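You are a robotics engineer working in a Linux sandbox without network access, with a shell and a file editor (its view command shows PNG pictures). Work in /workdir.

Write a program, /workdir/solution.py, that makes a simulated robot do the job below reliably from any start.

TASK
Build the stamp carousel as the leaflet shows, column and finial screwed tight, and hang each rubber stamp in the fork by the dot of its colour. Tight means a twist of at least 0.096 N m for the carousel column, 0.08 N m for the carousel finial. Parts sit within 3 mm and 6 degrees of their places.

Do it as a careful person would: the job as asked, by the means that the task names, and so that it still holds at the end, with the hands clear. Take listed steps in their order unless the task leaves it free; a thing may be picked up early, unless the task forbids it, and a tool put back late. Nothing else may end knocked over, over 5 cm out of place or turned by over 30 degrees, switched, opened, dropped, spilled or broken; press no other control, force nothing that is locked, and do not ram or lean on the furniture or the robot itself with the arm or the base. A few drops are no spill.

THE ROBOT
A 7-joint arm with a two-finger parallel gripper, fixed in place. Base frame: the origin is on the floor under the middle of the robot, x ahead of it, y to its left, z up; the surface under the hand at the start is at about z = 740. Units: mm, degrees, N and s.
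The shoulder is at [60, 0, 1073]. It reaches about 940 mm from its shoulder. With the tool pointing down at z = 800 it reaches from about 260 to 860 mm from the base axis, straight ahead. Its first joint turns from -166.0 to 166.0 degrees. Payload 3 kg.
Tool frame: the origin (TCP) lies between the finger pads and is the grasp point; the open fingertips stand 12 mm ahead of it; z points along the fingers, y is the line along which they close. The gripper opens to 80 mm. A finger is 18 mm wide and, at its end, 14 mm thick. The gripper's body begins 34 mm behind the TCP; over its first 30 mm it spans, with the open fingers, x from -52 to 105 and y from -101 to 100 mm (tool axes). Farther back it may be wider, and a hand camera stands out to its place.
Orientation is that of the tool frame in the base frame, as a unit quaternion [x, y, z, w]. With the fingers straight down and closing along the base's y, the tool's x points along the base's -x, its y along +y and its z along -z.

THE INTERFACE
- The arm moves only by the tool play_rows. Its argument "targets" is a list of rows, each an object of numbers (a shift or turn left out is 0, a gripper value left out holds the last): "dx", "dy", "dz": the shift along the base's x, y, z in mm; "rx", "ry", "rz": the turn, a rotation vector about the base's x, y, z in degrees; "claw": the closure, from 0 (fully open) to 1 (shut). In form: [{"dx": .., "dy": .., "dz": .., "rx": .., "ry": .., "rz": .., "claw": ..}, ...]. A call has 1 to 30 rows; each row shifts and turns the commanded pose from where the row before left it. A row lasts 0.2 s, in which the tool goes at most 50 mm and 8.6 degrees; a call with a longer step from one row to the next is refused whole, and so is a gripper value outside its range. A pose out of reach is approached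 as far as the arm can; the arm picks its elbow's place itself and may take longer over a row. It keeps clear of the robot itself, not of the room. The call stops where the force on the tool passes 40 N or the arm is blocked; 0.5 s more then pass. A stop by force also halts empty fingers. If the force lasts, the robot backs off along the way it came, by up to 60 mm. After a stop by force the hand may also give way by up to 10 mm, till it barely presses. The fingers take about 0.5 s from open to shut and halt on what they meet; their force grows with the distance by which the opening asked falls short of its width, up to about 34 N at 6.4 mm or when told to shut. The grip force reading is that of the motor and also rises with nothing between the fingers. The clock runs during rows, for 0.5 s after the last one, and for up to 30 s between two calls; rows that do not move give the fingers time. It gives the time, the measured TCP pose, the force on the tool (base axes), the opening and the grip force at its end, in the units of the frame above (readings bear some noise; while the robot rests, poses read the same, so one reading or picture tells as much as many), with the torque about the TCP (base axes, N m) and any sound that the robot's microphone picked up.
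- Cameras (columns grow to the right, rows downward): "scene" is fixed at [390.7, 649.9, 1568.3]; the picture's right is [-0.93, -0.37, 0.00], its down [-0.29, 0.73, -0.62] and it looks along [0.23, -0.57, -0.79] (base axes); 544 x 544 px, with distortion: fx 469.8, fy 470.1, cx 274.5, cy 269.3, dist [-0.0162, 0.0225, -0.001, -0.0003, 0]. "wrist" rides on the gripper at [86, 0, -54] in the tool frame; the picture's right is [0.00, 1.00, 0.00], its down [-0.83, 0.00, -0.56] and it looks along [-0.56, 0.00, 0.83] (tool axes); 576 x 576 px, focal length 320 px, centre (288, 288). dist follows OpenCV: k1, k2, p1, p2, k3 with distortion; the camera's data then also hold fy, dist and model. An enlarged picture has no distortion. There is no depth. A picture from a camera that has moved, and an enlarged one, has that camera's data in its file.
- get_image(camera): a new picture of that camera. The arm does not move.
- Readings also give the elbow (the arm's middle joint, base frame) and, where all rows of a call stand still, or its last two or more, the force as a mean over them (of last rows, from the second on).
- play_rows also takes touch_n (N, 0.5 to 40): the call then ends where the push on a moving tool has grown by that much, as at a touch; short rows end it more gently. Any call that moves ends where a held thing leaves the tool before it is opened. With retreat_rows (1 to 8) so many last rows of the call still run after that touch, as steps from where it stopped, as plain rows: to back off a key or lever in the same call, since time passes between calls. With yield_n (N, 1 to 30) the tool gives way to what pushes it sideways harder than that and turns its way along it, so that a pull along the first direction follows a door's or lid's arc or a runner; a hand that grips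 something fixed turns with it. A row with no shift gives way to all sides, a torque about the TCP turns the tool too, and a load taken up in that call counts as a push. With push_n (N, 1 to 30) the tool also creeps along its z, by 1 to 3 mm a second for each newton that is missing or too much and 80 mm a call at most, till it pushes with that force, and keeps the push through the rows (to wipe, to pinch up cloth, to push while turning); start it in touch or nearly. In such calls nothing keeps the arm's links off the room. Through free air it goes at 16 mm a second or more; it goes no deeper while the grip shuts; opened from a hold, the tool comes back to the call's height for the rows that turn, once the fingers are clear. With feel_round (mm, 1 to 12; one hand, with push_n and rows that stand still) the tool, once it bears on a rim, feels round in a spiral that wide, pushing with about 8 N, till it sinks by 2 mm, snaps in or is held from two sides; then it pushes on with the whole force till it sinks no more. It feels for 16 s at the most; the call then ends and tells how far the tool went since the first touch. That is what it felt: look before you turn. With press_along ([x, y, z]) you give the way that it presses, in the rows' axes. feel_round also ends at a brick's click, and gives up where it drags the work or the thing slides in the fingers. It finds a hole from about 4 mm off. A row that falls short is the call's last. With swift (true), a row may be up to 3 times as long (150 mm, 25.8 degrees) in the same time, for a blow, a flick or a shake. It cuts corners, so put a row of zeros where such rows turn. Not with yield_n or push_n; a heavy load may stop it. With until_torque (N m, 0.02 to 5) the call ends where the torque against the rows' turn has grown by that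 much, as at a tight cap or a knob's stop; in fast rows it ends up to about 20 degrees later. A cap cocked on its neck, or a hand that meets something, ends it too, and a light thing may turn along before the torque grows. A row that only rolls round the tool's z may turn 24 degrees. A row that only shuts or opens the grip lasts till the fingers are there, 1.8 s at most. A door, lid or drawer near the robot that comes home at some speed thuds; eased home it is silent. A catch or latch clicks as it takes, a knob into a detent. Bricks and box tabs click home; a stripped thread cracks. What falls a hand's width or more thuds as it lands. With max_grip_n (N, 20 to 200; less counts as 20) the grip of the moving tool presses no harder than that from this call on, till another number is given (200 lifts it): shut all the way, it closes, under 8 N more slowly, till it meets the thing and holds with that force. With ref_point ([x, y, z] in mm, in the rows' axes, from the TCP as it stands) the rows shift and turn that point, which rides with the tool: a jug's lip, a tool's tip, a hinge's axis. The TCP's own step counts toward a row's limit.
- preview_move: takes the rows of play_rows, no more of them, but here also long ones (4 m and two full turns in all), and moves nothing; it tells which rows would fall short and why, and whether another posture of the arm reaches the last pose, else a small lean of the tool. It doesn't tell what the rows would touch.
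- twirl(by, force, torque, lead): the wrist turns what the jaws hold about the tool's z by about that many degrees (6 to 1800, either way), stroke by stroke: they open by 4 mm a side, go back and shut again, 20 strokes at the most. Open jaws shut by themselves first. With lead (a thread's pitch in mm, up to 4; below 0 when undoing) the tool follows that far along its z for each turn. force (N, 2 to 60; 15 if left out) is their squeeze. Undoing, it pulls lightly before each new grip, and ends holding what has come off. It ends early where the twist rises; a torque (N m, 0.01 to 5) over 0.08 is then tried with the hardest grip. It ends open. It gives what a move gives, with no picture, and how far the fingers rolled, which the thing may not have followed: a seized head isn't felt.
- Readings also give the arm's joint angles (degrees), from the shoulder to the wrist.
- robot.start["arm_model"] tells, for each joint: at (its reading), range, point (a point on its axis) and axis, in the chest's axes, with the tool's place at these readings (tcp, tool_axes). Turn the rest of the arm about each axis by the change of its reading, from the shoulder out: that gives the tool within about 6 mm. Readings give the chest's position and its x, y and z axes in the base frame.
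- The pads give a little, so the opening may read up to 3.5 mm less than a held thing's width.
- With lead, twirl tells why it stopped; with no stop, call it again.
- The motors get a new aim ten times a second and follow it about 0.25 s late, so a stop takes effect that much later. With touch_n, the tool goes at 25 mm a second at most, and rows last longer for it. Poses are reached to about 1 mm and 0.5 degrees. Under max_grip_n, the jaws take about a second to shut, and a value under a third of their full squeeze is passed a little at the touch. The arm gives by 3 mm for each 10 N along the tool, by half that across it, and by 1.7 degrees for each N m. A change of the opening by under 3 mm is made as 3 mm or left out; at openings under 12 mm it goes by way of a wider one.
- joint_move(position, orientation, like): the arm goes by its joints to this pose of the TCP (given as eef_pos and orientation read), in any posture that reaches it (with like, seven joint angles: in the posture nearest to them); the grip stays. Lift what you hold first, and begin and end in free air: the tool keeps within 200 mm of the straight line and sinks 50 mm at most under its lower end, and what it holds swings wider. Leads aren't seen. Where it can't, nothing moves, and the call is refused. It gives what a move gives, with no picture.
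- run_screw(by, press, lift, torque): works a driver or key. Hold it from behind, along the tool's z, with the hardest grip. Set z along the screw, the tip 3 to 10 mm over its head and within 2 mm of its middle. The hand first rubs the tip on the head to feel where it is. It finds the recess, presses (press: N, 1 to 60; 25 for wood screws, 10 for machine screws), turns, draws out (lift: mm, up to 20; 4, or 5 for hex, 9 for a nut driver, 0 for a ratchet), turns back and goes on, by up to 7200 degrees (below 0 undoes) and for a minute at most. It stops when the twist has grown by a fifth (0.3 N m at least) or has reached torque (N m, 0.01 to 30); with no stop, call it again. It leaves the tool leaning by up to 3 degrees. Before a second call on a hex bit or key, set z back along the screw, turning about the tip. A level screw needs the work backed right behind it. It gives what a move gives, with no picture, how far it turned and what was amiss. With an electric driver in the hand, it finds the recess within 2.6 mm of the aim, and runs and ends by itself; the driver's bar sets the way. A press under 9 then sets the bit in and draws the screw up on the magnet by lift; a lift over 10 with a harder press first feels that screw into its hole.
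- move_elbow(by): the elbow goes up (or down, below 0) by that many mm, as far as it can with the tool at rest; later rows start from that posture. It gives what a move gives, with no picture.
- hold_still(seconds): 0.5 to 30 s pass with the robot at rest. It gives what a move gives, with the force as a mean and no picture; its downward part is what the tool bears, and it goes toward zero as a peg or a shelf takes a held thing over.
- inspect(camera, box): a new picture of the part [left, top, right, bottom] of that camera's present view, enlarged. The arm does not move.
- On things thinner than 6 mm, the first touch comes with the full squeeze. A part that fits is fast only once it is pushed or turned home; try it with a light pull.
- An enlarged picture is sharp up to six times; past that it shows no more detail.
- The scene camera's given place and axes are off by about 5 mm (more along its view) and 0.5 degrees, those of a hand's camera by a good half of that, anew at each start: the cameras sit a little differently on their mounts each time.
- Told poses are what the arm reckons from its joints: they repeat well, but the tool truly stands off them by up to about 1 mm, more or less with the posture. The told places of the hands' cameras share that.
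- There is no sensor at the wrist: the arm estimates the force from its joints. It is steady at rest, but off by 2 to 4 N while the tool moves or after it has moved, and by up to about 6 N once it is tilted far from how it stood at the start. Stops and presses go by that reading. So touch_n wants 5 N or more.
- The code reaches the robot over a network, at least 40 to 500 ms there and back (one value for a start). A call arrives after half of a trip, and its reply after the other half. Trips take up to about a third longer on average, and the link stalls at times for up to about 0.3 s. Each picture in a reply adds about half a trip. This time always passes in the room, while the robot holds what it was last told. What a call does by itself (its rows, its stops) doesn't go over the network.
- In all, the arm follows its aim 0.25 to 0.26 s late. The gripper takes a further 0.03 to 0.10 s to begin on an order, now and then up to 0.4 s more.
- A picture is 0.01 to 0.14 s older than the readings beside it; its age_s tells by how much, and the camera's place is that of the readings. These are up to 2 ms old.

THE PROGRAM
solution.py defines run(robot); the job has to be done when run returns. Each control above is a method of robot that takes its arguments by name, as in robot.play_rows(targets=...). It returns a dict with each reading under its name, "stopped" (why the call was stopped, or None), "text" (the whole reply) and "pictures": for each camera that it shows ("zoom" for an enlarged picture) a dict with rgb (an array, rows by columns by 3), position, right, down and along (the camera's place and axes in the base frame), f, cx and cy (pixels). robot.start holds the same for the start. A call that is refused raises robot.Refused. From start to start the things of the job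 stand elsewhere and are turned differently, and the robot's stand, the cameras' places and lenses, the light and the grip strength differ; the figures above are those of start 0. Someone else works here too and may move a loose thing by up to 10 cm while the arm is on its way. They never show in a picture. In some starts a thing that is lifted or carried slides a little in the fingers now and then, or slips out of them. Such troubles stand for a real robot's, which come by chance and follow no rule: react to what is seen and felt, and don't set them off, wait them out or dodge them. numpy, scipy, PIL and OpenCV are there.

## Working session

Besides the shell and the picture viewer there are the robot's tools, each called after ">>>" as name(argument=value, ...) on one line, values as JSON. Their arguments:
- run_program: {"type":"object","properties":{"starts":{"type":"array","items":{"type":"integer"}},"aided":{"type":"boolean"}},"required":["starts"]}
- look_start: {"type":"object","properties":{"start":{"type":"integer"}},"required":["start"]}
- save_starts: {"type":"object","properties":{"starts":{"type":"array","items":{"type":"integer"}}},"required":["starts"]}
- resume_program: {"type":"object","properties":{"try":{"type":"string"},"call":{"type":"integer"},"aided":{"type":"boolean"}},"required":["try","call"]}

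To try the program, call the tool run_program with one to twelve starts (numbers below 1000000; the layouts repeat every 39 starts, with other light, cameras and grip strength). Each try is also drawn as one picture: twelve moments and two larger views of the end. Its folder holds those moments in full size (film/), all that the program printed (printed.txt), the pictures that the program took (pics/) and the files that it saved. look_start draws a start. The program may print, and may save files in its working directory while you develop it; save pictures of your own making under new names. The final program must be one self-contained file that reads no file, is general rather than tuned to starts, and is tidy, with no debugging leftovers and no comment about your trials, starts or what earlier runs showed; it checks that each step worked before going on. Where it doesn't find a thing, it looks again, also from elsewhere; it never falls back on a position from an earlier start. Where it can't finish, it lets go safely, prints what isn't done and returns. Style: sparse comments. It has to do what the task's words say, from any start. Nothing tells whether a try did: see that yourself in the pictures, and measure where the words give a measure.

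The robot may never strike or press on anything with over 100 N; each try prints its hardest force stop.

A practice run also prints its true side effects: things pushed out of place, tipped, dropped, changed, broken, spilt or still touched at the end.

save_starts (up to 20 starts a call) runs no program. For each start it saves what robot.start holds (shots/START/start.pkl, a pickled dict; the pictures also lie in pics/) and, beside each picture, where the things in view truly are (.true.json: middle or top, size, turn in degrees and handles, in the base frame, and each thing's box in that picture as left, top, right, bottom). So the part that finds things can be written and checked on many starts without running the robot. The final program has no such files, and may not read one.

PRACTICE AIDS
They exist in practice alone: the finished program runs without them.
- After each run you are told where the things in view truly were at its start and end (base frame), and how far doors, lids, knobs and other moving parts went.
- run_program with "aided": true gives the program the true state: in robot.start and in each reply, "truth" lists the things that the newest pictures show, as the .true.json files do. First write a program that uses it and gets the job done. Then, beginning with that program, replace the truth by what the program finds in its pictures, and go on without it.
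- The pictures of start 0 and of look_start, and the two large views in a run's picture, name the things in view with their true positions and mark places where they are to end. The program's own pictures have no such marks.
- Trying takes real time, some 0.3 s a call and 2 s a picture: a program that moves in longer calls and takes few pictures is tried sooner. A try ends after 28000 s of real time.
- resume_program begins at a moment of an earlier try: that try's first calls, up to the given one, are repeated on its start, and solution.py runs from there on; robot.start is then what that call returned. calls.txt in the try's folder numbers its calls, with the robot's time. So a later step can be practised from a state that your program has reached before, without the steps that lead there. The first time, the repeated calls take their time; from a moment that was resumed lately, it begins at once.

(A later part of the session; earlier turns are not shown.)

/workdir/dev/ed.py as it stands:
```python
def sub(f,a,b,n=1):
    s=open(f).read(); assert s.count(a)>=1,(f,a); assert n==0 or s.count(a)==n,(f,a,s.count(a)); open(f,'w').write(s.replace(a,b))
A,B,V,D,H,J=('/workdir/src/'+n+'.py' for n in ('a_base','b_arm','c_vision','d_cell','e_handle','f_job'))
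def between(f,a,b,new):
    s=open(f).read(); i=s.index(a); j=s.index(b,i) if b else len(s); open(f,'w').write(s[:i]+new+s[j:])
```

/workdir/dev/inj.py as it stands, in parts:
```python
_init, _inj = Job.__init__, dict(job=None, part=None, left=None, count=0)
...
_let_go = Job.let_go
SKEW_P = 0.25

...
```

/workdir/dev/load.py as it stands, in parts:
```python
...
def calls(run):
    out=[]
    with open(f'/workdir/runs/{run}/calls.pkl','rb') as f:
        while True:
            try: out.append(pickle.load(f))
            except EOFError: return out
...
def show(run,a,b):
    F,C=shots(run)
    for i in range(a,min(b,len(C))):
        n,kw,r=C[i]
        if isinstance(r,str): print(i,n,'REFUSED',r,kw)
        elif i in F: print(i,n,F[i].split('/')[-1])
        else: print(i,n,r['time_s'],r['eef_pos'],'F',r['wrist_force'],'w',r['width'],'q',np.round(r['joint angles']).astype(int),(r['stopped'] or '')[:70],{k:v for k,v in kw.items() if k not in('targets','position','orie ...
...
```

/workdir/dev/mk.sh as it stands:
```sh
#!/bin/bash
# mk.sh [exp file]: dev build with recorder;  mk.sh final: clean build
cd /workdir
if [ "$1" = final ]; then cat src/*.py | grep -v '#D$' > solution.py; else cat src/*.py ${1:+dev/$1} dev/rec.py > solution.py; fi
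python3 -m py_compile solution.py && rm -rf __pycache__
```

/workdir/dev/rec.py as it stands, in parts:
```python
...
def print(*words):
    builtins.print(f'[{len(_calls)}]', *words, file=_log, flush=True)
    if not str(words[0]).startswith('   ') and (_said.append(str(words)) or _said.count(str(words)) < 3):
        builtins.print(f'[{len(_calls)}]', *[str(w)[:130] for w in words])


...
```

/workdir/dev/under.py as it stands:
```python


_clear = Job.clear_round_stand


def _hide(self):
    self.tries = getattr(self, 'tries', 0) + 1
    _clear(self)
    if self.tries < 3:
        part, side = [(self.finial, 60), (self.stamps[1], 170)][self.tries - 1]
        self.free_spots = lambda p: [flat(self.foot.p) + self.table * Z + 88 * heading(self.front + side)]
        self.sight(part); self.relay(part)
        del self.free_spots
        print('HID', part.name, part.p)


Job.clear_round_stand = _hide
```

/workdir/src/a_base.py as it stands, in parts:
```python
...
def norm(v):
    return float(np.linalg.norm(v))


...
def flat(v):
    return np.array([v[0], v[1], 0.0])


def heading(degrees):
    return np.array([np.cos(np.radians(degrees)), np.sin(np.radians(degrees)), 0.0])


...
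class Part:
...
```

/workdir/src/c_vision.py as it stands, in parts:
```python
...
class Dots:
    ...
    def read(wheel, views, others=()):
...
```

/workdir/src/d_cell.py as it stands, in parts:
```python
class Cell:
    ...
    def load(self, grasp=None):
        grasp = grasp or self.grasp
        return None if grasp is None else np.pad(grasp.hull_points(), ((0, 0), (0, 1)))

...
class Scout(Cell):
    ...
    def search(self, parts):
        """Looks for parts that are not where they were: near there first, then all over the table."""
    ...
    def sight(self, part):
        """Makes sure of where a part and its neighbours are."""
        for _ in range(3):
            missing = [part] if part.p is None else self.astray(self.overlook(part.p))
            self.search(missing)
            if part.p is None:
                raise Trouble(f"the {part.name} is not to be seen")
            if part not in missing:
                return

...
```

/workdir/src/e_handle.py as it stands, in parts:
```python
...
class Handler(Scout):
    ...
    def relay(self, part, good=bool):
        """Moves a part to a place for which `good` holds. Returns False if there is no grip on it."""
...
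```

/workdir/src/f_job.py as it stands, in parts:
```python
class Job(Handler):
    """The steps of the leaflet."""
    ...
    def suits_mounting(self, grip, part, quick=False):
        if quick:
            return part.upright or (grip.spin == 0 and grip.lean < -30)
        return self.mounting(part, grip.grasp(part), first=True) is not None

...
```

View /tmp/m.png

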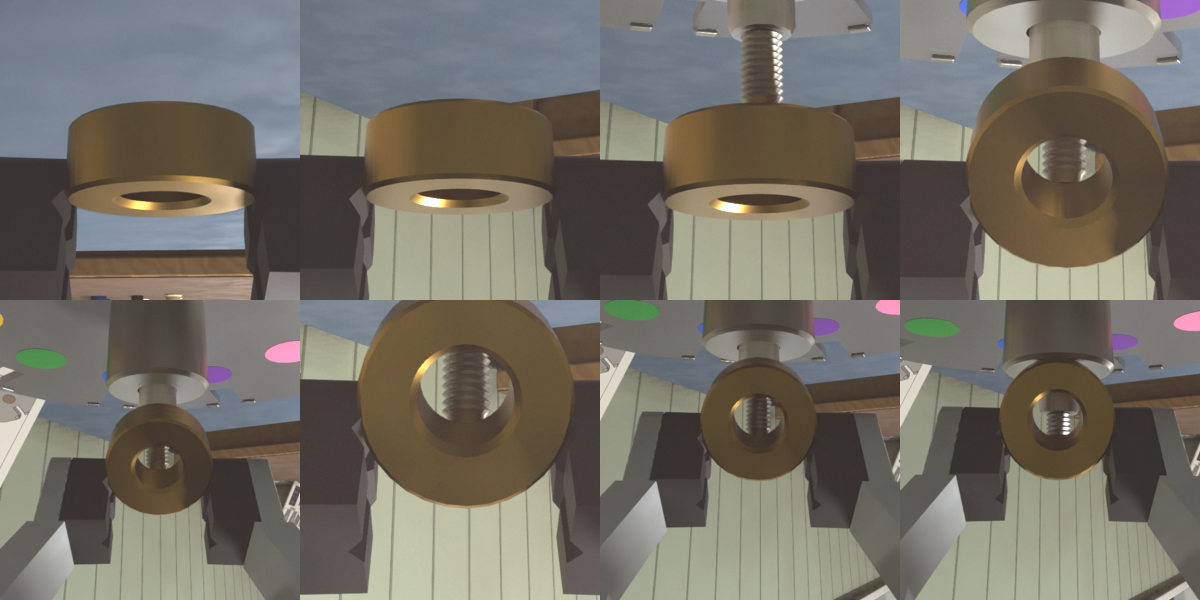

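```bash
cd /workdir && python3 - <<'E'
import glob,re,collections
for kind in ('collar','finial'):
    S=collections.defaultdict(list)
    for f in sorted(glob.glob('runs/0[1-3]*/log.txt')):
        lean=None;n=0
        for l in open(f):
            m=re.search(rf'fetch {kind} .*\[([^\]]*)\] Grip\(spin=(-?\d+), lean=(-?\d+)',l)
            if m: lean=(int(m[3]),'U' if abs(float(m[1].split()[2]))>.8 else 'L');n=0;S[lean].append(0)
            if lean and f'mount {kind}' in l: S[lean][-1]+=1
    print(kind,{k:''.join(map(str,v)) for k,v in sorted(S.items())})
E
grep "fetch collar" runs/031_start12/log.txt | cut -c1-130; grep -h "mount collar" runs/02[0-9]*/log.txt | cut -c1-100 | head -20
```

```text
collar {(-42, 'U'): '1', (-32, 'U'): '0', (-22, 'U'): '30011', (-12, 'U'): '0001111011', (0, 'U'): '010111111101110111', (25, 'U'): '3'}
finial {(-12, 'U'): '01', (0, 'U'): '2111202112121112111111'}
[290]    fetch collar [535.88  55.96 740.1 ] [ 0. -0.  1.] Grip(spin=165, lean=25, slant=0)
[355]    fetch collar [645.92 124.92 871.96] [-0.  0.  1.] Grip(spin=135, lean=0, slant=0)
[377]    mount collar [ -0.24  -0.48 -20.26] [ 0.3 -0.3  1.1] 
[342]    mount collar [ -0.05  -0.01 -20.12] [-2.4  1.3  0.6] 
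[318]    mount collar [ -0.26  -0.46 -19.67] [-0.2  0.3 -1.8] 
[429]    mount collar [ -0.73   0.1  -20.68] [ 3.7  2.5 -0.2] 
[263]    mount collar [  2.58   0.66 -23.43] [-2.2 -1.4  2.6] 
[305]    mount collar [ -0.11   0.08 -21.06] [-0.4  1.2 -1.4] 
[253]    mount collar [  0.41   0.11 -19.84] [ 0.8 -0.9  0.4] 
[404]    mount collar [  0.46   0.61 -19.84] [-1.2  0.5 -0.7] 
[287]    mount collar [ -0.24   0.72 -20.41] [-0.7 -0.4 -0.6] 
[302]    mount collar [  0.68   0.16 -20.65] [-0.3  0.6 -0.3] 
[366]    mount collar [ -0.09  -0.34 -19.81] [ 1.   0.7 -1.4] 
[173]    mount collar [  0.3   -0.85 -20.18] [-0.8  0.5  0.2] 
[94]    mount collar [ -0.35   0.24 -20.17] [-1.5 -1.7  2.3] 
[121]    mount collar [  0.23   0.13 -20.55] [0.7 0.8 0.8] 
```

```bash
cd /workdir && python3 - <<'E'
exec(open('dev/ed.py').read())
sub(J,'return part.upright or (grip.spin == 0 and grip.lean < -30)','return grip.lean <= 0 if part.upright else grip.spin == 0 and grip.lean < -30')
sub('dev/under.py','''        self.sight(part); self.relay(part)
''','''        for _ in range(3):
            if norm(flat(part.p - self.foot.p)) > 95: self.sight(part); self.relay(part)
''')
E
dev/mk.sh under.py
```

```text
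(no output)
```

>>> run_program(starts=[12], aided=true)

```text
start 12: the program ran to its end; ended at 2012 s after 1036 calls; force stops 0; side effects: none; picture: runs/032_start12/film.png
truly, at the start (base frame, mm): carousel wheel middle [676.0, 472.0, 755.0], turned 80.0 degrees; brass collar middle [537.0, 56.0, 744.0], turned 23.0 degrees; red rubber stamp middle [608.0, -195.0, 776.0], turned -72.0 degrees; orange rubber stamp middle [706.0, -159.0, 776.0], turned 119.0 degrees; yellow rubber stamp middle [632.0, 39.0, 776.0], turned 140.0 degrees; green rubber stamp middle [703.0, 43.0, 776.0], turned -56.0 degrees; blue rubber stamp middle [625.0, -32.0, 776.0], turned -178.0 degrees; purple rubber stamp middle [732.0, -70.0, 776.0], turned 147.0 degrees; pink rubber stamp middle [541.0, -200.0, 776.0], turned 144.0 degrees; brown rubber stamp middle [632.0, -325.0, 776.0], turned -85.0 degrees; black rubber stamp middle [752.0, -230.0, 776.0], turned -130.0 degrees; white rubber stamp middle [481.0, -28.0, 776.0], turned -49.0 degrees; carousel column middle [480.0, 193.0, 757.0], turned 145.0 degrees; carousel finial middle [638.0, 278.0, 755.0], turned 139.0 degrees; carousel foot middle [660.0, 150.0, 761.0], turned -90.0 degrees
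truly, at the end (base frame, mm): carousel wheel middle [660.0, 150.0, 883.0], turned -164.0 degrees; brass collar middle [660.0, 150.0, 903.0], turned -29.0 degrees; red rubber stamp middle [638.0, 228.0, 861.0], turned -164.0 degrees; orange rubber stamp middle [596.0, 201.0, 861.0], turned -129.0 degrees; yellow rubber stamp middle [579.0, 154.0, 861.0], turned -94.0 degrees; green rubber stamp middle [593.0, 105.0, 861.0], turned -56.0 degrees; blue rubber stamp middle [632.0, 72.0, 861.0], turned -20.0 degrees; purple rubber stamp middle [683.0, 71.0, 861.0], turned 16.0 degrees; pink rubber stamp middle [725.0, 100.0, 861.0], turned 52.0 degrees; brown rubber stamp middle [743.0, 147.0, 861.0], turned 88.0 degrees; black rubber stamp middle [729.0, 195.0, 861.0], turned 123.0 degrees; white rubber stamp middle [688.0, 226.0, 861.0], turned 160.0 degrees; carousel column middle [660.0, 150.0, 843.0], turned -36.0 degrees; carousel finial middle [660.0, 150.0, 923.0], turned -1.0 degrees; carousel foot middle [660.0, 150.0, 761.0], turned -90.0 degrees
[237] Trying again: there is no room to put the finial down
[277] Trying again: there is no room to put the black stamp down
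[314] Trying again: the fingers did not close on the wheel
[1035] The carousel is built and all stamps hang.
[1036] V col 843/0 whe 883/0 col 903/0 fin 923/0
[1036] V r 80.7..83.1 z 861..861 yaw -1..0 tilt 0 forks 6.5 5.5 9.5 8.5 7.5 4.5 3.5 2.5 1.5 0.5
[1036] cpu 72 calls 1036
```

```bash
cd /workdir && awk '/^\[(29[0-9]|3[0-3][0-9])\]/' runs/032_start12/log.txt | cut -c1-130 | head -14; cat > dev/under.py <<'E'


_clear, _first = Job.clear_round_stand, Job.first_look


def _look(self):
    _first(self)
    for part, side in [(self.finial, 60), (self.stamps[1], 170)]:
        self.free_spots = lambda p: [flat(self.foot.p) + self.table * Z + 95 * heading(self.front + side)]
        for _ in range(3):
            if norm(flat(part.p - self.foot.p)) > 100: self.sight(part); self.relay(part)
        del self.free_spots
        print('HID', part.name, part.p)


def _hide(self):
    self.tries = getattr(self, 'tries', 0) + 1
    stamps, finial = self.stamps, self.finial
    self.stamps = stamps[:1] + stamps[2:]
    if not self.collar.fitted and not getattr(self, 'once', 0): self.finial = Part('finial')
    try: _clear(self)
    finally: self.stamps, self.finial = stamps, finial


_off = Job.take_off_wheel
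def _take_off(self): self.once = 1; _off(self)
Job.clear_round_stand, Job.first_look, Job.take_off_wheel = _hide, _look, _take_off
E
dev/mk.sh under.py
```

```text
[291]    locate black stamp [ 750.86 -230.38  739.99] [-0.  0.  1.]
[300]    look column 0.84 [659.53 149.74 767.76] [-0.    0.13 -0.23] [0. 0. 1.]
[303]    fetch wheel [675.45 471.83 739.99] [-0.  0.  1.] Grip(spin=90, lean=0, slant=0)
[308]    refind wheel 0.94 0.92 [675.44 471.81 739.99] [-0.01 -0.02  0.  ]
[312]    refind wheel 0.07 0.8 [671.69 470.52 739.99] [-3.75 -1.29 -0.  ]
[314] Trying again: the fingers did not close on the wheel
[325]    look column 0.8 [659.49 149.75 767.65] [-0.04  0.01 -0.33] [-0. -0.  1.]
[328]    astray wheel 0.07638682024630813 0.5865183574044042
[337]    locate wheel [618.12 431.43 739.99] [-0.  0.  1.]
```

>>> run_program(starts=[12], aided=true)

```text
start 12: the program ran to its end; ended at 949 s after 539 calls; force stops 0; side effects: none; picture: runs/033_start12/film.png
truly, at the start (base frame, mm): carousel wheel middle [676.0, 472.0, 755.0], turned 80.0 degrees; brass collar middle [537.0, 56.0, 744.0], turned 23.0 degrees; red rubber stamp middle [608.0, -195.0, 776.0], turned -72.0 degrees; orange rubber stamp middle [706.0, -159.0, 776.0], turned 119.0 degrees; yellow rubber stamp middle [632.0, 39.0, 776.0], turned 140.0 degrees; green rubber stamp middle [703.0, 43.0, 776.0], turned -56.0 degrees; blue rubber stamp middle [625.0, -32.0, 776.0], turned -178.0 degrees; purple rubber stamp middle [732.0, -70.0, 776.0], turned 147.0 degrees; pink rubber stamp middle [541.0, -200.0, 776.0], turned 144.0 degrees; brown rubber stamp middle [632.0, -325.0, 776.0], turned -85.0 degrees; black rubber stamp middle [752.0, -230.0, 776.0], turned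 -130.0 degrees; white rubber stamp middle [481.0, -28.0, 776.0], turned -49.0 degrees; carousel column middle [480.0, 193.0, 757.0], turned 145.0 degrees; carousel finial middle [638.0, 278.0, 755.0], turned 139.0 degrees; carousel foot middle [660.0, 150.0, 761.0], turned -90.0 degrees
truly, at the end (base frame, mm): carousel wheel middle [676.0, 472.0, 755.0], turned 80.0 degrees; brass collar middle [537.0, 56.0, 744.0], turned 23.0 degrees; red rubber stamp middle [608.0, -195.0, 776.0], turned -72.0 degrees; orange rubber stamp middle [706.0, -159.0, 776.0], turned 119.0 degrees; yellow rubber stamp middle [632.0, 39.0, 776.0], turned 140.0 degrees; green rubber stamp middle [703.0, 43.0, 776.0], turned -56.0 degrees; blue rubber stamp middle [625.0, -32.0, 776.0], turned -178.0 degrees; purple rubber stamp middle [732.0, -70.0, 776.0], turned 147.0 degrees; pink rubber stamp middle [541.0, -200.0, 776.0], turned 144.0 degrees; brown rubber stamp middle [632.0, -325.0, 776.0], turned -85.0 degrees; black rubber stamp middle [752.0, -230.0, 776.0], turned -130.0 degrees; white rubber stamp middle [481.0, -28.0, 776.0], turned -49.0 degrees; carousel column middle [480.0, 193.0, 757.0], turned 145.0 degrees; carousel finial middle [640.0, 279.0, 755.0], turned 138.0 degrees; carousel foot middle [660.0, 150.0, 761.0], turned -90.0 degrees
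[53] Trying again: there is no room to put the finial down
[121] Trying again: there is no room to put the finial down
[538] Not done: wheel, column, white stamp, black stamp, yellow stamp, orange stamp, red stamp, brown stamp, pink stamp, purple stamp, b
[539] V col 757/182 whe 755/196 col 744/246 fin 755/0
[539] V r 240.1..604.1 z 776..776 yaw -175..156 tilt 0 forks 4.5 5.6 5.2 5.5 5.2 5.3 5.0 5.7 5.2 5.7
[539] cpu 169 calls 539
```

```bash
cd /workdir && python3 - <<'E'
exec(open('dev/ed.py').read())
f='dev/under.py'
sub(f,'''    for part, side in [(self.finial, 60), (self.stamps[1], 170)]:
        self.free_spots = lambda p: [flat(self.foot.p) + self.table * Z + 95 * heading(self.front + side)]
''','''    self.hiding = min(norm(self.wheel.p[:2] - w) for w in ((676, 472), (313, 783))) < 6
    if self.hiding: _inj['count'] = 99
    for part, side in [(self.finial, 60), (self.stamps[1], 170)] * self.hiding:
        self.free_spots = lambda p: [flat(self.foot.p) + self.table * Z + 95 * heading(self.front + side + d)
                                     for d in (0, 25, -25, 50, -50, 75, -75, 100, -100) for _ in range(3)]
''')
sub(f,'''    self.tries = getattr(self, 'tries', 0) + 1
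''','''    if not self.hiding: return _clear(self)
''')
E
cat dev/inj.py dev/under.py > dev/inj2.py; sed -i 's/^SKEW_P = 0.25/SKEW_P = 0.1/' dev/inj2.py; dev/mk.sh inj2.py; cp -r src dev/old/src_034
```

```text
(no output)
```

>>> run_program(starts=[12,38,24,25,29,30,31,32], aided=true)

```text
start 12: the program ran to its end; ended at 3562 s after 1913 calls; force stops 0; side effects: none; picture: runs/034_start12/film.png
truly, at the start (base frame, mm): carousel wheel middle [676.0, 472.0, 755.0], turned 80.0 degrees; brass collar middle [537.0, 56.0, 744.0], turned 23.0 degrees; red rubber stamp middle [608.0, -195.0, 776.0], turned -72.0 degrees; orange rubber stamp middle [706.0, -159.0, 776.0], turned 119.0 degrees; yellow rubber stamp middle [632.0, 39.0, 776.0], turned 140.0 degrees; green rubber stamp middle [703.0, 43.0, 776.0], turned -56.0 degrees; blue rubber stamp middle [625.0, -32.0, 776.0], turned -178.0 degrees; purple rubber stamp middle [732.0, -70.0, 776.0], turned 147.0 degrees; pink rubber stamp middle [541.0, -200.0, 776.0], turned 144.0 degrees; brown rubber stamp middle [632.0, -325.0, 776.0], turned -85.0 degrees; black rubber stamp middle [752.0, -230.0, 776.0], turned -130.0 degrees; white rubber stamp middle [481.0, -28.0, 776.0], turned -49.0 degrees; carousel column middle [480.0, 193.0, 757.0], turned 145.0 degrees; carousel finial middle [638.0, 278.0, 755.0], turned 139.0 degrees; carousel foot middle [660.0, 150.0, 761.0], turned -90.0 degrees
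truly, at the end (base frame, mm): carousel wheel middle [660.0, 151.0, 883.0], turned -148.0 degrees; brass collar middle [660.0, 151.0, 903.0], turned 72.0 degrees; red rubber stamp middle [616.0, 220.0, 861.0], turned -148.0 degrees; orange rubber stamp middle [585.0, 182.0, 861.0], turned -113.0 degrees; yellow rubber stamp middle [581.0, 132.0, 861.0], turned -77.0 degrees; green rubber stamp middle [607.0, 89.0, 861.0], turned -40.0 degrees; blue rubber stamp middle [653.0, 70.0, 861.0], turned -4.0 degrees; purple rubber stamp middle [702.0, 81.0, 861.0], turned 32.0 degrees; pink rubber stamp middle [735.0, 120.0, 861.0], turned 68.0 degrees; brown rubber stamp middle [739.0, 170.0, 861.0], turned 104.0 degrees; black rubber stamp middle [712.0, 213.0, 861.0], turned 139.0 degrees; white rubber stamp middle [665.0, 234.0, 861.0], turned 172.0 degrees; carousel column middle [660.0, 151.0, 843.0], turned 1.0 degrees; carousel finial middle [660.0, 151.0, 923.0], turned 96.0 degrees; carousel foot middle [660.0, 151.0, 761.0], turned -76.0 degrees
[64] HID finial [572.54 110.89 739.97]
[93] HID black stamp [754.09 156.17 739.97]
[435] Trying again: the wheel had to come off again
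[1312] Trying again: the stand cannot be moved
[1421] Trying again: the stand cannot be moved
[1912] The carousel is built and all stamps hang.
[1913] V col 843/0 whe 883/0 col 903/0 fin 923/0
[1913] V r 80.9..83.2 z 861..861 yaw -5..1 tilt 0 forks 6.5 5.5 9.5 8.5 7.5 4.5 3.5 2.5 1.5 0.5
[1913] cpu 114 calls 1913

start 38: the program ran to its end; ended at 2809 s after 1558 calls; force stops 0; side effects: none; picture: runs/034_start38/film.png
truly, at the start (base frame, mm): carousel wheel middle [313.0, 783.0, 755.0], turned -58.0 degrees; brass collar middle [494.0, 716.0, 744.0], turned 147.0 degrees; red rubber stamp middle [705.0, 259.0, 776.0], turned -67.0 degrees; orange rubber stamp middle [689.0, 497.0, 776.0], turned -15.0 degrees; yellow rubber stamp middle [621.0, 470.0, 776.0], turned 106.0 degrees; green rubber stamp middle [577.0, 269.0, 776.0], turned -42.0 degrees; blue rubber stamp middle [679.0, 401.0, 776.0], turned 103.0 degrees; purple rubber stamp middle [625.0, 311.0, 776.0], turned -79.0 degrees; pink rubber stamp middle [527.0, 112.0, 776.0], turned 4.0 degrees; brown rubber stamp middle [662.0, 175.0, 776.0], turned -26.0 degrees; black rubber stamp middle [766.0, 350.0, 776.0], turned 24.0 degrees; white rubber stamp middle [438.0, 232.0, 776.0], turned -152.0 degrees; carousel column middle [358.0, 412.0, 757.0], turned 55.0 degrees; carousel finial middle [200.0, 538.0, 755.0], turned 147.0 degrees; carousel foot middle [502.0, 502.0, 761.0], turned -45.0 degrees
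truly, at the end (base frame, mm): carousel wheel middle [493.0, 494.0, 883.0], turned -127.0 degrees; brass collar middle [493.0, 494.0, 903.0], turned 4.0 degrees; red rubber stamp middle [428.0, 543.0, 861.0], turned -126.0 degrees; orange rubber stamp middle [412.0, 495.0, 861.0], turned -91.0 degrees; yellow rubber stamp middle [426.0, 446.0, 861.0], turned -56.0 degrees; green rubber stamp middle [465.0, 415.0, 861.0], turned -21.0 degrees; blue rubber stamp middle [517.0, 415.0, 861.0], turned 14.0 degrees; purple rubber stamp middle [558.0, 445.0, 861.0], turned 52.0 degrees; pink rubber stamp middle [574.0, 492.0, 861.0], turned 88.0 degrees; brown rubber stamp middle [561.0, 542.0, 861.0], turned 125.0 degrees; black rubber stamp middle [520.0, 570.0, 861.0], turned 158.0 degrees; white rubber stamp middle [469.0, 571.0, 861.0], turned -163.0 degrees; carousel column middle [494.0, 494.0, 843.0], turned -14.0 degrees; carousel finial middle [494.0, 494.0, 923.0], turned -119.0 degrees; carousel foot middle [494.0, 494.0, 761.0], turned -48.0 degrees
[64] HID finial [532.   412.63 739.22]
[100] HID black stamp [575.68 562.01 739.22]
[418] Trying again: the wheel had to come off again
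[474] Trying again: the fingers did not close on the wheel
[568] SOUND heard thud
[568] Trying again: the collar slipped out of the fingers
[1210] SOUND heard thud
[1210] Trying again: the green stamp slipped out of the fingers
[1248] Trying again: the green stamp does not sit in the fingers as it should
[1557] The carousel is built and all stamps hang.
[1558] V col 843/0 whe 883/1 col 903/1 fin 923/0
[1558] V r 80.0..84.2 z 861..861 yaw -3..1 tilt 0 forks 6.5 5.5 9.5 8.5 7.5 4.5 3.5 2.5 1.5 0.5
[1558] cpu 104 calls 1558

start 24: the program ran to its end; ended at 2540 s after 1313 calls; force stops 0; side effects: none; picture: runs/034_start24/film.png
truly, at the start (base frame, mm): carousel wheel middle [642.0, 610.0, 755.0], turned -125.0 degrees; brass collar middle [719.0, 313.0, 744.0], turned -119.0 degrees; red rubber stamp middle [683.0, -65.0, 776.0], turned -85.0 degrees; orange rubber stamp middle [631.0, 1.0, 776.0], turned -88.0 degrees; yellow rubber stamp middle [537.0, 141.0, 776.0], turned -71.0 degrees; green rubber stamp middle [530.0, 79.0, 776.0], turned -170.0 degrees; blue rubber stamp middle [594.0, 119.0, 776.0], turned 123.0 degrees; purple rubber stamp middle [673.0, 52.0, 776.0], turned 83.0 degrees; pink rubber stamp middle [520.0, -93.0, 776.0], turned -153.0 degrees; brown rubber stamp middle [536.0, -211.0, 776.0], turned 63.0 degrees; black rubber stamp middle [664.0, -143.0, 776.0], turned -1.0 degrees; white rubber stamp middle [449.0, -33.0, 776.0], turned -66.0 degrees; carousel column middle [613.0, 421.0, 757.0], turned 175.0 degrees; carousel finial middle [480.0, 320.0, 755.0], turned -39.0 degrees
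truly, at the end (base frame, mm): carousel wheel middle [557.0, 228.0, 883.0], turned -153.0 degrees; brass collar middle [557.0, 228.0, 903.0], turned -44.0 degrees; red rubber stamp middle [519.0, 302.0, 861.0], turned -153.0 degrees; orange rubber stamp middle [484.0, 266.0, 861.0], turned -118.0 degrees; yellow rubber stamp middle [477.0, 216.0, 861.0], turned -82.0 degrees; green rubber stamp middle [499.0, 170.0, 861.0], turned -46.0 degrees; blue rubber stamp middle [544.0, 148.0, 861.0], turned -13.0 degrees; purple rubber stamp middle [594.0, 156.0, 861.0], turned 27.0 degrees; pink rubber stamp middle [630.0, 191.0, 861.0], turned 62.0 degrees; brown rubber stamp middle [638.0, 241.0, 861.0], turned 99.0 degrees; black rubber stamp middle [615.0, 286.0, 861.0], turned 135.0 degrees; white rubber stamp middle [569.0, 308.0, 861.0], turned 171.0 degrees; carousel column middle [556.0, 228.0, 843.0], turned -11.0 degrees; carousel finial middle [556.0, 228.0, 923.0], turned 64.0 degrees
[247] DROP collar [516. 440. 863.] r 212
[248] Trying again: the collar slipped out of the fingers
[331] Trying again: the wheel does not sit in the fingers as it should
[407] Trying again: the fingers did not close on the wheel
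[745] DROP yellow stamp [435. 110. 898.] r 170
[746] Trying again: the yellow stamp slipped out of the fingers
[777] Trying again: the fingers did not close on the yellow stamp
[800] Trying again: the fingers did not close on the yellow stamp
[909] DROP black stamp [381. -61. 931.] r 339
[910] Trying again: the black stamp slipped out of the fingers
[1133] SKEW blue stamp -3 0.0
[1312] The carousel is built and all stamps hang.
[1313] V col 843/0 whe 883/1 col 903/1 fin 923/0
[1313] V r 79.9..83.0 z 861..861 yaw -4..0 tilt 0 forks 6.5 5.5 9.5 8.5 7.5 4.5 3.5 2.5 1.5 0.5
[1313] cpu 78 calls 1313

start 25: the program ran to its end; ended at 2173 s after 1181 calls; force stops 0; side effects: none; picture: runs/034_start25/film.png
truly, at the start (base frame, mm): carousel wheel middle [607.0, 653.0, 755.0], turned 75.0 degrees; brass collar middle [450.0, 489.0, 744.0], turned -37.0 degrees; red rubber stamp middle [624.0, -33.0, 776.0], turned 108.0 degrees; orange rubber stamp middle [645.0, 79.0, 776.0], turned -128.0 degrees; yellow rubber stamp middle [381.0, 181.0, 776.0], turned -59.0 degrees; green rubber stamp middle [477.0, 143.0, 776.0], turned -170.0 degrees; blue rubber stamp middle [613.0, 158.0, 776.0], turned -172.0 degrees; purple rubber stamp middle [739.0, 226.0, 776.0], turned 48.0 degrees; pink rubber stamp middle [569.0, -29.0, 776.0], turned 3.0 degrees; brown rubber stamp middle [494.0, -155.0, 776.0], turned -168.0 degrees; black rubber stamp middle [617.0, -96.0, 776.0], turned 85.0 degrees; white rubber stamp middle [494.0, 40.0, 776.0], turned -37.0 degrees; carousel column middle [384.0, 375.0, 757.0], turned -173.0 degrees; carousel finial middle [552.0, 421.0, 755.0], turned 116.0 degrees; carousel foot middle [610.0, 300.0, 761.0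], turned -90.0 degrees
truly, at the end (base frame, mm): carousel wheel middle [611.0, 299.0, 883.0], turned -151.0 degrees; brass collar middle [611.0, 299.0, 903.0], turned 55.0 degrees; red rubber stamp middle [571.0, 371.0, 861.0], turned -151.0 degrees; orange rubber stamp middle [537.0, 334.0, 861.0], turned -116.0 degrees; yellow rubber stamp middle [531.0, 284.0, 861.0], turned -80.0 degrees; green rubber stamp middle [555.0, 240.0, 861.0], turned -43.0 degrees; blue rubber stamp middle [601.0, 219.0, 861.0], turned -7.0 degrees; purple rubber stamp middle [651.0, 229.0, 861.0], turned 29.0 degrees; pink rubber stamp middle [685.0, 266.0, 861.0], turned 65.0 degrees; brown rubber stamp middle [691.0, 315.0, 861.0], turned 100.0 degrees; black rubber stamp middle [667.0, 360.0, 861.0], turned 137.0 degrees; white rubber stamp middle [621.0, 380.0, 861.0], turned 173.0 degrees; carousel column middle [610.0, 299.0, 843.0], turned -13.0 degrees; carousel finial middle [610.0, 299.0, 923.0], turned 20.0 degrees; carousel foot middle [610.0, 299.0, 761.0], turned -91.0 degrees
[181] DROP blue stamp [493. 261. 904.] r 123
[182] Trying again: the blue stamp slipped out of the fingers
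[623] DROP black stamp [444. 353. 898.] r 174
[624] Trying again: the black stamp slipped out of the fingers
[662] DROP blue stamp [315. 448. 900.] r 330
[663] Trying again: the blue stamp slipped out of the fingers
[880] SKEW purple stamp -5 0.0
[1009] SKEW blue stamp -8 4.0
[1180] The carousel is built and all stamps hang.
[1181] V col 843/0 whe 883/1 col 903/1 fin 923/0
[1181] V r 80.4..83.5 z 861..861 yaw -1..1 tilt 0 forks 6.5 5.5 9.5 8.5 7.5 4.5 3.5 2.5 1.5 0.5
[1181] cpu 71 calls 1181

start 29: the program ran to its end; ended at 1729 s after 1040 calls; force stops 0; side effects: none; picture: runs/034_start29/film.png
truly, at the start (base frame, mm): carousel wheel middle [593.0, 541.0, 755.0], turned -68.0 degrees; brass collar middle [797.0, 254.0, 744.0], turned 62.0 degrees; red rubber stamp middle [736.0, -121.0, 776.0], turned -112.0 degrees; orange rubber stamp middle [612.0, -85.0, 776.0], turned -113.0 degrees; yellow rubber stamp middle [428.0, 45.0, 776.0], turned 20.0 degrees; green rubber stamp middle [727.0, -51.0, 776.0], turned -60.0 degrees; blue rubber stamp middle [711.0, 56.0, 776.0], turned -28.0 degrees; purple rubber stamp middle [797.0, -57.0, 776.0], turned -37.0 degrees; pink rubber stamp middle [467.0, -115.0, 776.0], turned -25.0 degrees; brown rubber stamp middle [673.0, -125.0, 776.0], turned 33.0 degrees; black rubber stamp middle [580.0, -237.0, 776.0], turned 17.0 degrees; white rubber stamp middle [478.0, -32.0, 776.0], turned 14.0 degrees; carousel column middle [503.0, 164.0, 757.0], turned -95.0 degrees; carousel finial middle [590.0, 315.0, 755.0], turned 64.0 degrees
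truly, at the end (base frame, mm): carousel wheel middle [660.0, 200.0, 883.0], turned -161.0 degrees; brass collar middle [660.0, 200.0, 903.0], turned -171.0 degrees; red rubber stamp middle [633.0, 276.0, 861.0], turned -160.0 degrees; orange rubber stamp middle [593.0, 247.0, 861.0], turned -126.0 degrees; yellow rubber stamp middle [579.0, 199.0, 861.0], turned -91.0 degrees; green rubber stamp middle [595.0, 150.0, 861.0], turned -52.0 degrees; blue rubber stamp middle [637.0, 122.0, 861.0], turned -17.0 degrees; purple rubber stamp middle [687.0, 123.0, 861.0], turned 19.0 degrees; pink rubber stamp middle [727.0, 153.0, 861.0], turned 55.0 degrees; brown rubber stamp middle [742.0, 202.0, 861.0], turned 91.0 degrees; black rubber stamp middle [725.0, 249.0, 861.0], turned 127.0 degrees; white rubber stamp middle [684.0, 278.0, 861.0], turned 163.0 degrees; carousel column middle [660.0, 200.0, 843.0], turned -24.0 degrees; carousel finial middle [660.0, 200.0, 923.0], turned 103.0 degrees
[59] DROP column [508. 210. 832.] r 153
[60] Trying again: the column slipped out of the fingers
[179] DROP collar [597. 369. 868.] r 181
[180] Trying again: the collar slipped out of the fingers
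[218] DROP finial [483. 367. 840.] r 244
[219] Trying again: the finial slipped out of the fingers
[452] SKEW white stamp -30 0.0
[649] SKEW black stamp -15 0.0
[1038] The carousel is built and all stamps hang.
[1039] V col 843/0 whe 883/0 col 903/0 fin 923/0
[1039] V r 80.7..82.0 z 861..861 yaw -2..0 tilt 0 forks 6.5 5.5 9.5 8.5 7.5 4.5 3.5 2.5 1.5 0.5
[1039] cpu 66 calls 1039

start 30: the program ran to its end; ended at 2546 s after 1366 calls; force stops 1, the hardest at 40 N; side effects: none; picture: runs/034_start30/film.png
truly, at the start (base frame, mm): carousel wheel middle [676.0, 392.0, 755.0], turned -84.0 degrees; brass collar middle [322.0, 258.0, 744.0], turned 142.0 degrees; red rubber stamp middle [501.0, -296.0, 776.0], turned 150.0 degrees; orange rubber stamp middle [668.0, -242.0, 776.0], turned 8.0 degrees; yellow rubber stamp middle [629.0, -182.0, 776.0], turned 88.0 degrees; green rubber stamp middle [504.0, -64.0, 776.0], turned -62.0 degrees; blue rubber stamp middle [579.0, -128.0, 776.0], turned 44.0 degrees; purple rubber stamp middle [686.0, -126.0, 776.0], turned -14.0 degrees; pink rubber stamp middle [406.0, -237.0, 776.0], turned 3.0 degrees; brown rubber stamp middle [644.0, -435.0, 776.0], turned 31.0 degrees; black rubber stamp middle [643.0, -341.0, 776.0], turned -22.0 degrees; white rubber stamp middle [479.0, -220.0, 776.0], turned -137.0 degrees; carousel column middle [462.0, 113.0, 757.0], turned -56.0 degrees; carousel finial middle [536.0, 222.0, 755.0], turned -12.0 degrees; carousel foot middle [610.0, 0.0, 761.0], turned -90.0 degrees
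truly, at the end (base frame, mm): carousel wheel middle [610.0, 0.0, 883.0], turned -179.0 degrees; brass collar middle [610.0, 0.0, 903.0], turned -74.0 degrees; red rubber stamp middle [608.0, 81.0, 861.0], turned -178.0 degrees; orange rubber stamp middle [561.0, 66.0, 861.0], turned -143.0 degrees; yellow rubber stamp middle [533.0, 24.0, 861.0], turned -108.0 degrees; green rubber stamp middle [534.0, -26.0, 861.0], turned -71.0 degrees; blue rubber stamp middle [564.0, -67.0, 861.0], turned -34.0 degrees; purple rubber stamp middle [613.0, -81.0, 861.0], turned 2.0 degrees; pink rubber stamp middle [660.0, -64.0, 861.0], turned 37.0 degrees; brown rubber stamp middle [689.0, -22.0, 861.0], turned 73.0 degrees; black rubber stamp middle [688.0, 28.0, 861.0], turned 110.0 degrees; white rubber stamp middle [657.0, 67.0, 861.0], turned 146.0 degrees; carousel column middle [609.0, 0.0, 843.0], turned -14.0 degrees; carousel finial middle [609.0, 0.0, 923.0], turned -6.0 degrees; carousel foot middle [609.0, 0.0, 761.0], turned -91.0 degrees
[419] DROP white stamp [ 493. -127.  899.] r 173
[420] Trying again: the white stamp slipped out of the fingers
[611] DROP orange stamp [467. -56. 896.] r 153
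[612] Trying again: the orange stamp slipped out of the fingers
[734] DROP orange stamp [472. -94. 904.] r 167
[735] Trying again: the orange stamp slipped out of the fingers
[1158] Trying again: the fingers did not close on the green stamp
[1181] Trying again: the fingers did not close on the green stamp
[1365] The carousel is built and all stamps hang.
[1366] V col 843/0 whe 883/1 col 903/1 fin 923/0
[1366] V r 79.4..83.8 z 861..861 yaw -2..2 tilt 0 forks 6.5 5.5 9.5 8.5 7.5 4.5 3.5 2.6 1.5 0.5
[1366] cpu 81 calls 1366

start 31: the program ran to its end; ended at 2047 s after 1198 calls; force stops 0; side effects: none; picture: runs/034_start31/film.png
truly, at the start (base frame, mm): carousel wheel middle [756.0, 536.0, 755.0], turned -69.0 degrees; brass collar middle [560.0, 274.0, 744.0], turned 134.0 degrees; red rubber stamp middle [766.0, 32.0, 776.0], turned -2.0 degrees; orange rubber stamp middle [633.0, -42.0, 776.0], turned -98.0 degrees; yellow rubber stamp middle [589.0, 70.0, 776.0], turned -12.0 degrees; green rubber stamp middle [796.0, 86.0, 776.0], turned -93.0 degrees; blue rubber stamp middle [656.0, 124.0, 776.0], turned 5.0 degrees; purple rubber stamp middle [726.0, 111.0, 776.0], turned -100.0 degrees; pink rubber stamp middle [533.0, -91.0, 776.0], turned 175.0 degrees; brown rubber stamp middle [601.0, -143.0, 776.0], turned -67.0 degrees; black rubber stamp middle [762.0, -29.0, 776.0], turned 6.0 degrees; white rubber stamp middle [455.0, 68.0, 776.0], turned -159.0 degrees; carousel column middle [426.0, 422.0, 757.0], turned -165.0 degrees; carousel finial middle [548.0, 471.0, 755.0], turned -50.0 degrees
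truly, at the end (base frame, mm): carousel wheel middle [710.0, 250.0, 883.0], turned 59.0 degrees; brass collar middle [710.0, 250.0, 903.0], turned 159.0 degrees; red rubber stamp middle [782.0, 208.0, 861.0], turned 60.0 degrees; orange rubber stamp middle [791.0, 258.0, 861.0], turned 96.0 degrees; yellow rubber stamp middle [771.0, 304.0, 861.0], turned 131.0 degrees; green rubber stamp middle [727.0, 330.0, 861.0], turned 167.0 degrees; blue rubber stamp middle [677.0, 325.0, 861.0], turned -156.0 degrees; purple rubber stamp middle [639.0, 292.0, 861.0], turned -120.0 degrees; pink rubber stamp middle [629.0, 242.0, 861.0], turned -85.0 degrees; brown rubber stamp middle [649.0, 196.0, 861.0], turned -49.0 degrees; black rubber stamp middle [693.0, 171.0, 861.0], turned -12.0 degrees; white rubber stamp middle [743.0, 175.0, 861.0], turned 24.0 degrees; carousel column middle [710.0, 250.0, 843.0], turned -92.0 degrees; carousel finial middle [710.0, 250.0, 923.0], turned -99.0 degrees
[103] DROP column [690. 272. 958.] r 30
[104] Trying again: the column slipped out of the fingers
[255] DROP blue stamp [656. 124. 900.] r 137
[256] Trying again: the blue stamp slipped out of the fingers
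[337] DROP wheel [754. 535. 998.] r 289
[338] Trying again: the wheel slipped out of the fingers
[762] SOUND heard thud
[762] Trying again: the green stamp slipped out of the fingers
[999] SKEW pink stamp 45 1.5
[1195] The carousel is built and all stamps hang.
[1196] V col 843/0 whe 883/0 col 903/0 fin 923/0
[1196] V r 80.8..83.4 z 861..861 yaw -1..1 tilt 0 forks 6.5 5.5 9.5 8.5 7.5 4.5 3.5 2.5 1.5 0.5
[1196] cpu 72 calls 1196

start 32: the program ran to its end; ended at 1797 s after 1107 calls; force stops 0; side effects: none; picture: runs/034_start32/film.png
truly, at the start (base frame, mm): carousel wheel middle [715.0, 503.0, 755.0], turned 3.0 degrees; brass collar middle [498.0, 381.0, 744.0], turned 81.0 degrees; red rubber stamp middle [616.0, -189.0, 776.0], turned -100.0 degrees; orange rubber stamp middle [709.0, -186.0, 776.0], turned -82.0 degrees; yellow rubber stamp middle [530.0, 50.0, 776.0], turned -147.0 degrees; green rubber stamp middle [506.0, -62.0, 776.0], turned 68.0 degrees; blue rubber stamp middle [754.0, -32.0, 776.0], turned 143.0 degrees; purple rubber stamp middle [690.0, -74.0, 776.0], turned 62.0 degrees; pink rubber stamp middle [435.0, -219.0, 776.0], turned 8.0 degrees; brown rubber stamp middle [519.0, -315.0, 776.0], turned 25.0 degrees; black rubber stamp middle [767.0, -274.0, 776.0], turned -110.0 degrees; white rubber stamp middle [566.0, -81.0, 776.0], turned -158.0 degrees; carousel column middle [510.0, 235.0, 757.0], turned -155.0 degrees; carousel finial middle [573.0, 394.0, 755.0], turned -90.0 degrees; carousel foot middle [660.0, 100.0, 761.0], turned -90.0 degrees
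truly, at the end (base frame, mm): carousel wheel middle [660.0, 100.0, 883.0], turned -169.0 degrees; brass collar middle [660.0, 100.0, 903.0], turned -145.0 degrees; red rubber stamp middle [645.0, 180.0, 861.0], turned -169.0 degrees; orange rubber stamp middle [601.0, 157.0, 861.0], turned -134.0 degrees; yellow rubber stamp middle [580.0, 111.0, 861.0], turned -100.0 degrees; green rubber stamp middle [589.0, 61.0, 861.0], turned -61.0 degrees; blue rubber stamp middle [626.0, 27.0, 861.0], turned -25.0 degrees; purple rubber stamp middle [676.0, 20.0, 861.0], turned 10.0 degrees; pink rubber stamp middle [720.0, 44.0, 861.0], turned 46.0 degrees; brown rubber stamp middle [742.0, 90.0, 861.0], turned 83.0 degrees; black rubber stamp middle [733.0, 140.0, 861.0], turned 119.0 degrees; white rubber stamp middle [695.0, 174.0, 861.0], turned 155.0 degrees; carousel column middle [660.0, 100.0, 843.0], turned 0.0 degrees; carousel finial middle [660.0, 100.0, 923.0], turned 136.0 degrees; carousel foot middle [660.0, 100.0, 761.0], turned -90.0 degrees
[223] DROP collar [550. 324. 913.] r 249
[224] Trying again: the collar slipped out of the fingers
[260] DROP collar [534. 344. 901.] r 274
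[261] Trying again: the collar slipped out of the fingers
[353] DROP finial [660. 101. 937.] r 0
[355] Trying again: the finial slipped out of the fingers
[383] Trying again: the finial did not stay on the stand
[553] SKEW white stamp 5 4.0
[1104] The carousel is built and all stamps hang.
[1105] V col 843/0 whe 883/0 col 903/0 fin 923/0
[1105] V r 80.5..83.2 z 861..861 yaw -2..0 tilt 0 forks 6.5 5.5 9.5 8.5 7.5 4.5 3.5 2.5 1.5 0.5
[1105] cpu 67 calls 1105
```

```bash
cd /workdir && export OMP_NUM_THREADS=1 && python3 - <<'E' | cut -c1-210
exec(open('dev/load.py').read())
C=calls('034_start30')
for i,(n,kw,r) in enumerate(C):
    if isinstance(r,dict) and r.get('stopped') and 'touch_n' not in kw and n in('play_rows','joint_move') and 'push_n' not in kw and 'inj' not in r['stopped']: print(i,n,r['eef_pos'],r['wrist_force'],r['stopped'])
show('034_start30',1150,1159)
E
awk '/^\[(11[3-9][0-9]|120[0-9])\]/' runs/034_start30/log.txt | cut -c1-140 | head -30
```

```text
1150 play_rows 2213.2 [379.5, -244.1, 969.8] F [2.7, 0.9, 0.6] w 40.0 q [-39 -12   2 147   1  53  -1]  {}
1151 joint_move 2216.6 [385.8, -195.9, 840.0] F [0.4, 0.2, 2.8] w 40.0 q [ -31    4    8  159 -103   39  -25]  {}
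1152 play_rows 2218.0 [385.7, -196.0, 824.4] F [1.3, -0.7, 1.4] w 40.0 q [ -30    7    8  158 -105   40  -22]  {}
1153 hold_still 2219.2 [385.7, -196.0, 824.6] F [1.1, -0.7, 1.4] w 40.0 q [ -30    7    8  158 -105   40  -22]  {'seconds': 0.5}
1154 inspect 1212_zoom.png
1155 play_rows 2221.1 [385.7, -196.3, 822.2] F [0.8, -0.5, 1.8] w 40.0 q [ -30    7    8  157 -106   40  -21]  {}
1156 play_rows 2225.2 [386.2, -195.0, 754.9] F [1.2, 0.9, 0.9] w 40.0 q [ -29   22    8  152 -114   45  -10] stopped in row 15: the force on the tool changed by as much as was ask {'touch_n': 12}
1157 play_rows 2226.2 [386.1, -195.2, 754.9] F [0.9, 0.7, 0.6] w 40.0 q [ -29   22    8  152 -114   45  -10]  {}
1158 play_rows 2228.5 [385.9, -195.2, 824.6] F [0.7, -0.1, 1.1] w 40.0 q [ -29    7    7  158 -105   40  -22]  {}
[1130]    grasp green stamp 16 0.56 [-19.46   0.4   -7.14] [ 0.74 20.64 -0.36]
[1146]    locate green stamp [ 395.22 -256.09  749.21] [-0.15  0.99  0.03]
[1149]    fetch green stamp [ 395.22 -256.09  749.21] [-0.15  0.99  0.03] None
[1149]    relay green stamp Grip(spin=0, lean=-45, slant=0)
[1154]    refind green stamp 0.78 0.62 [ 395.28 -255.96  750.37] [0.06 0.14 1.16]
[1154]    label green stamp 0.51 [0.02 0.99 0.13]
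[1158] Trying again: the fingers did not close on the green stamp
[1169]    look wheel 0.97 [609.99   0.56 868.06] [-0.23  0.14 -0.02] [ 0. -0.  1.]
[1172]    fetch green stamp [ 395.28 -255.96  750.37] [-0.16  0.99 -0.04] None
[1172]    relay green stamp Grip(spin=0, lean=-45, slant=0)
[1177]    refind green stamp 0.77 0.61 [ 395.11 -256.04  750.37] [-0.18 -0.08 -0.01]
[1181] Trying again: the fingers did not close on the green stamp
[1192]    look wheel 0.97 [609.83   0.62 868.07] [-0.15  0.06  0.01] [ 0. -0.  1.]
[1195]    fetch green stamp [ 395.11 -256.04  750.37] [-0.16  0.99 -0.04] None
[1195]    relay green stamp Grip(spin=0, lean=-45, slant=1)
[1200]    refind green stamp 0.93 0.64 [ 395.49 -256.95  748.83] [ 0.38 -0.91 -1.53]
[1204]    refind green stamp 0.9 0.57 [ 395.32 -256.91  748.56] [-0.17  0.04 -0.27]
[1209]    grasp green stamp 0 0.9 [0.29 1.23 0.32] [-0.45  0.42  1.13]
[1209]    park green stamp [ 391.49 -224.1   739.88] [-0.  0.  1.]
```

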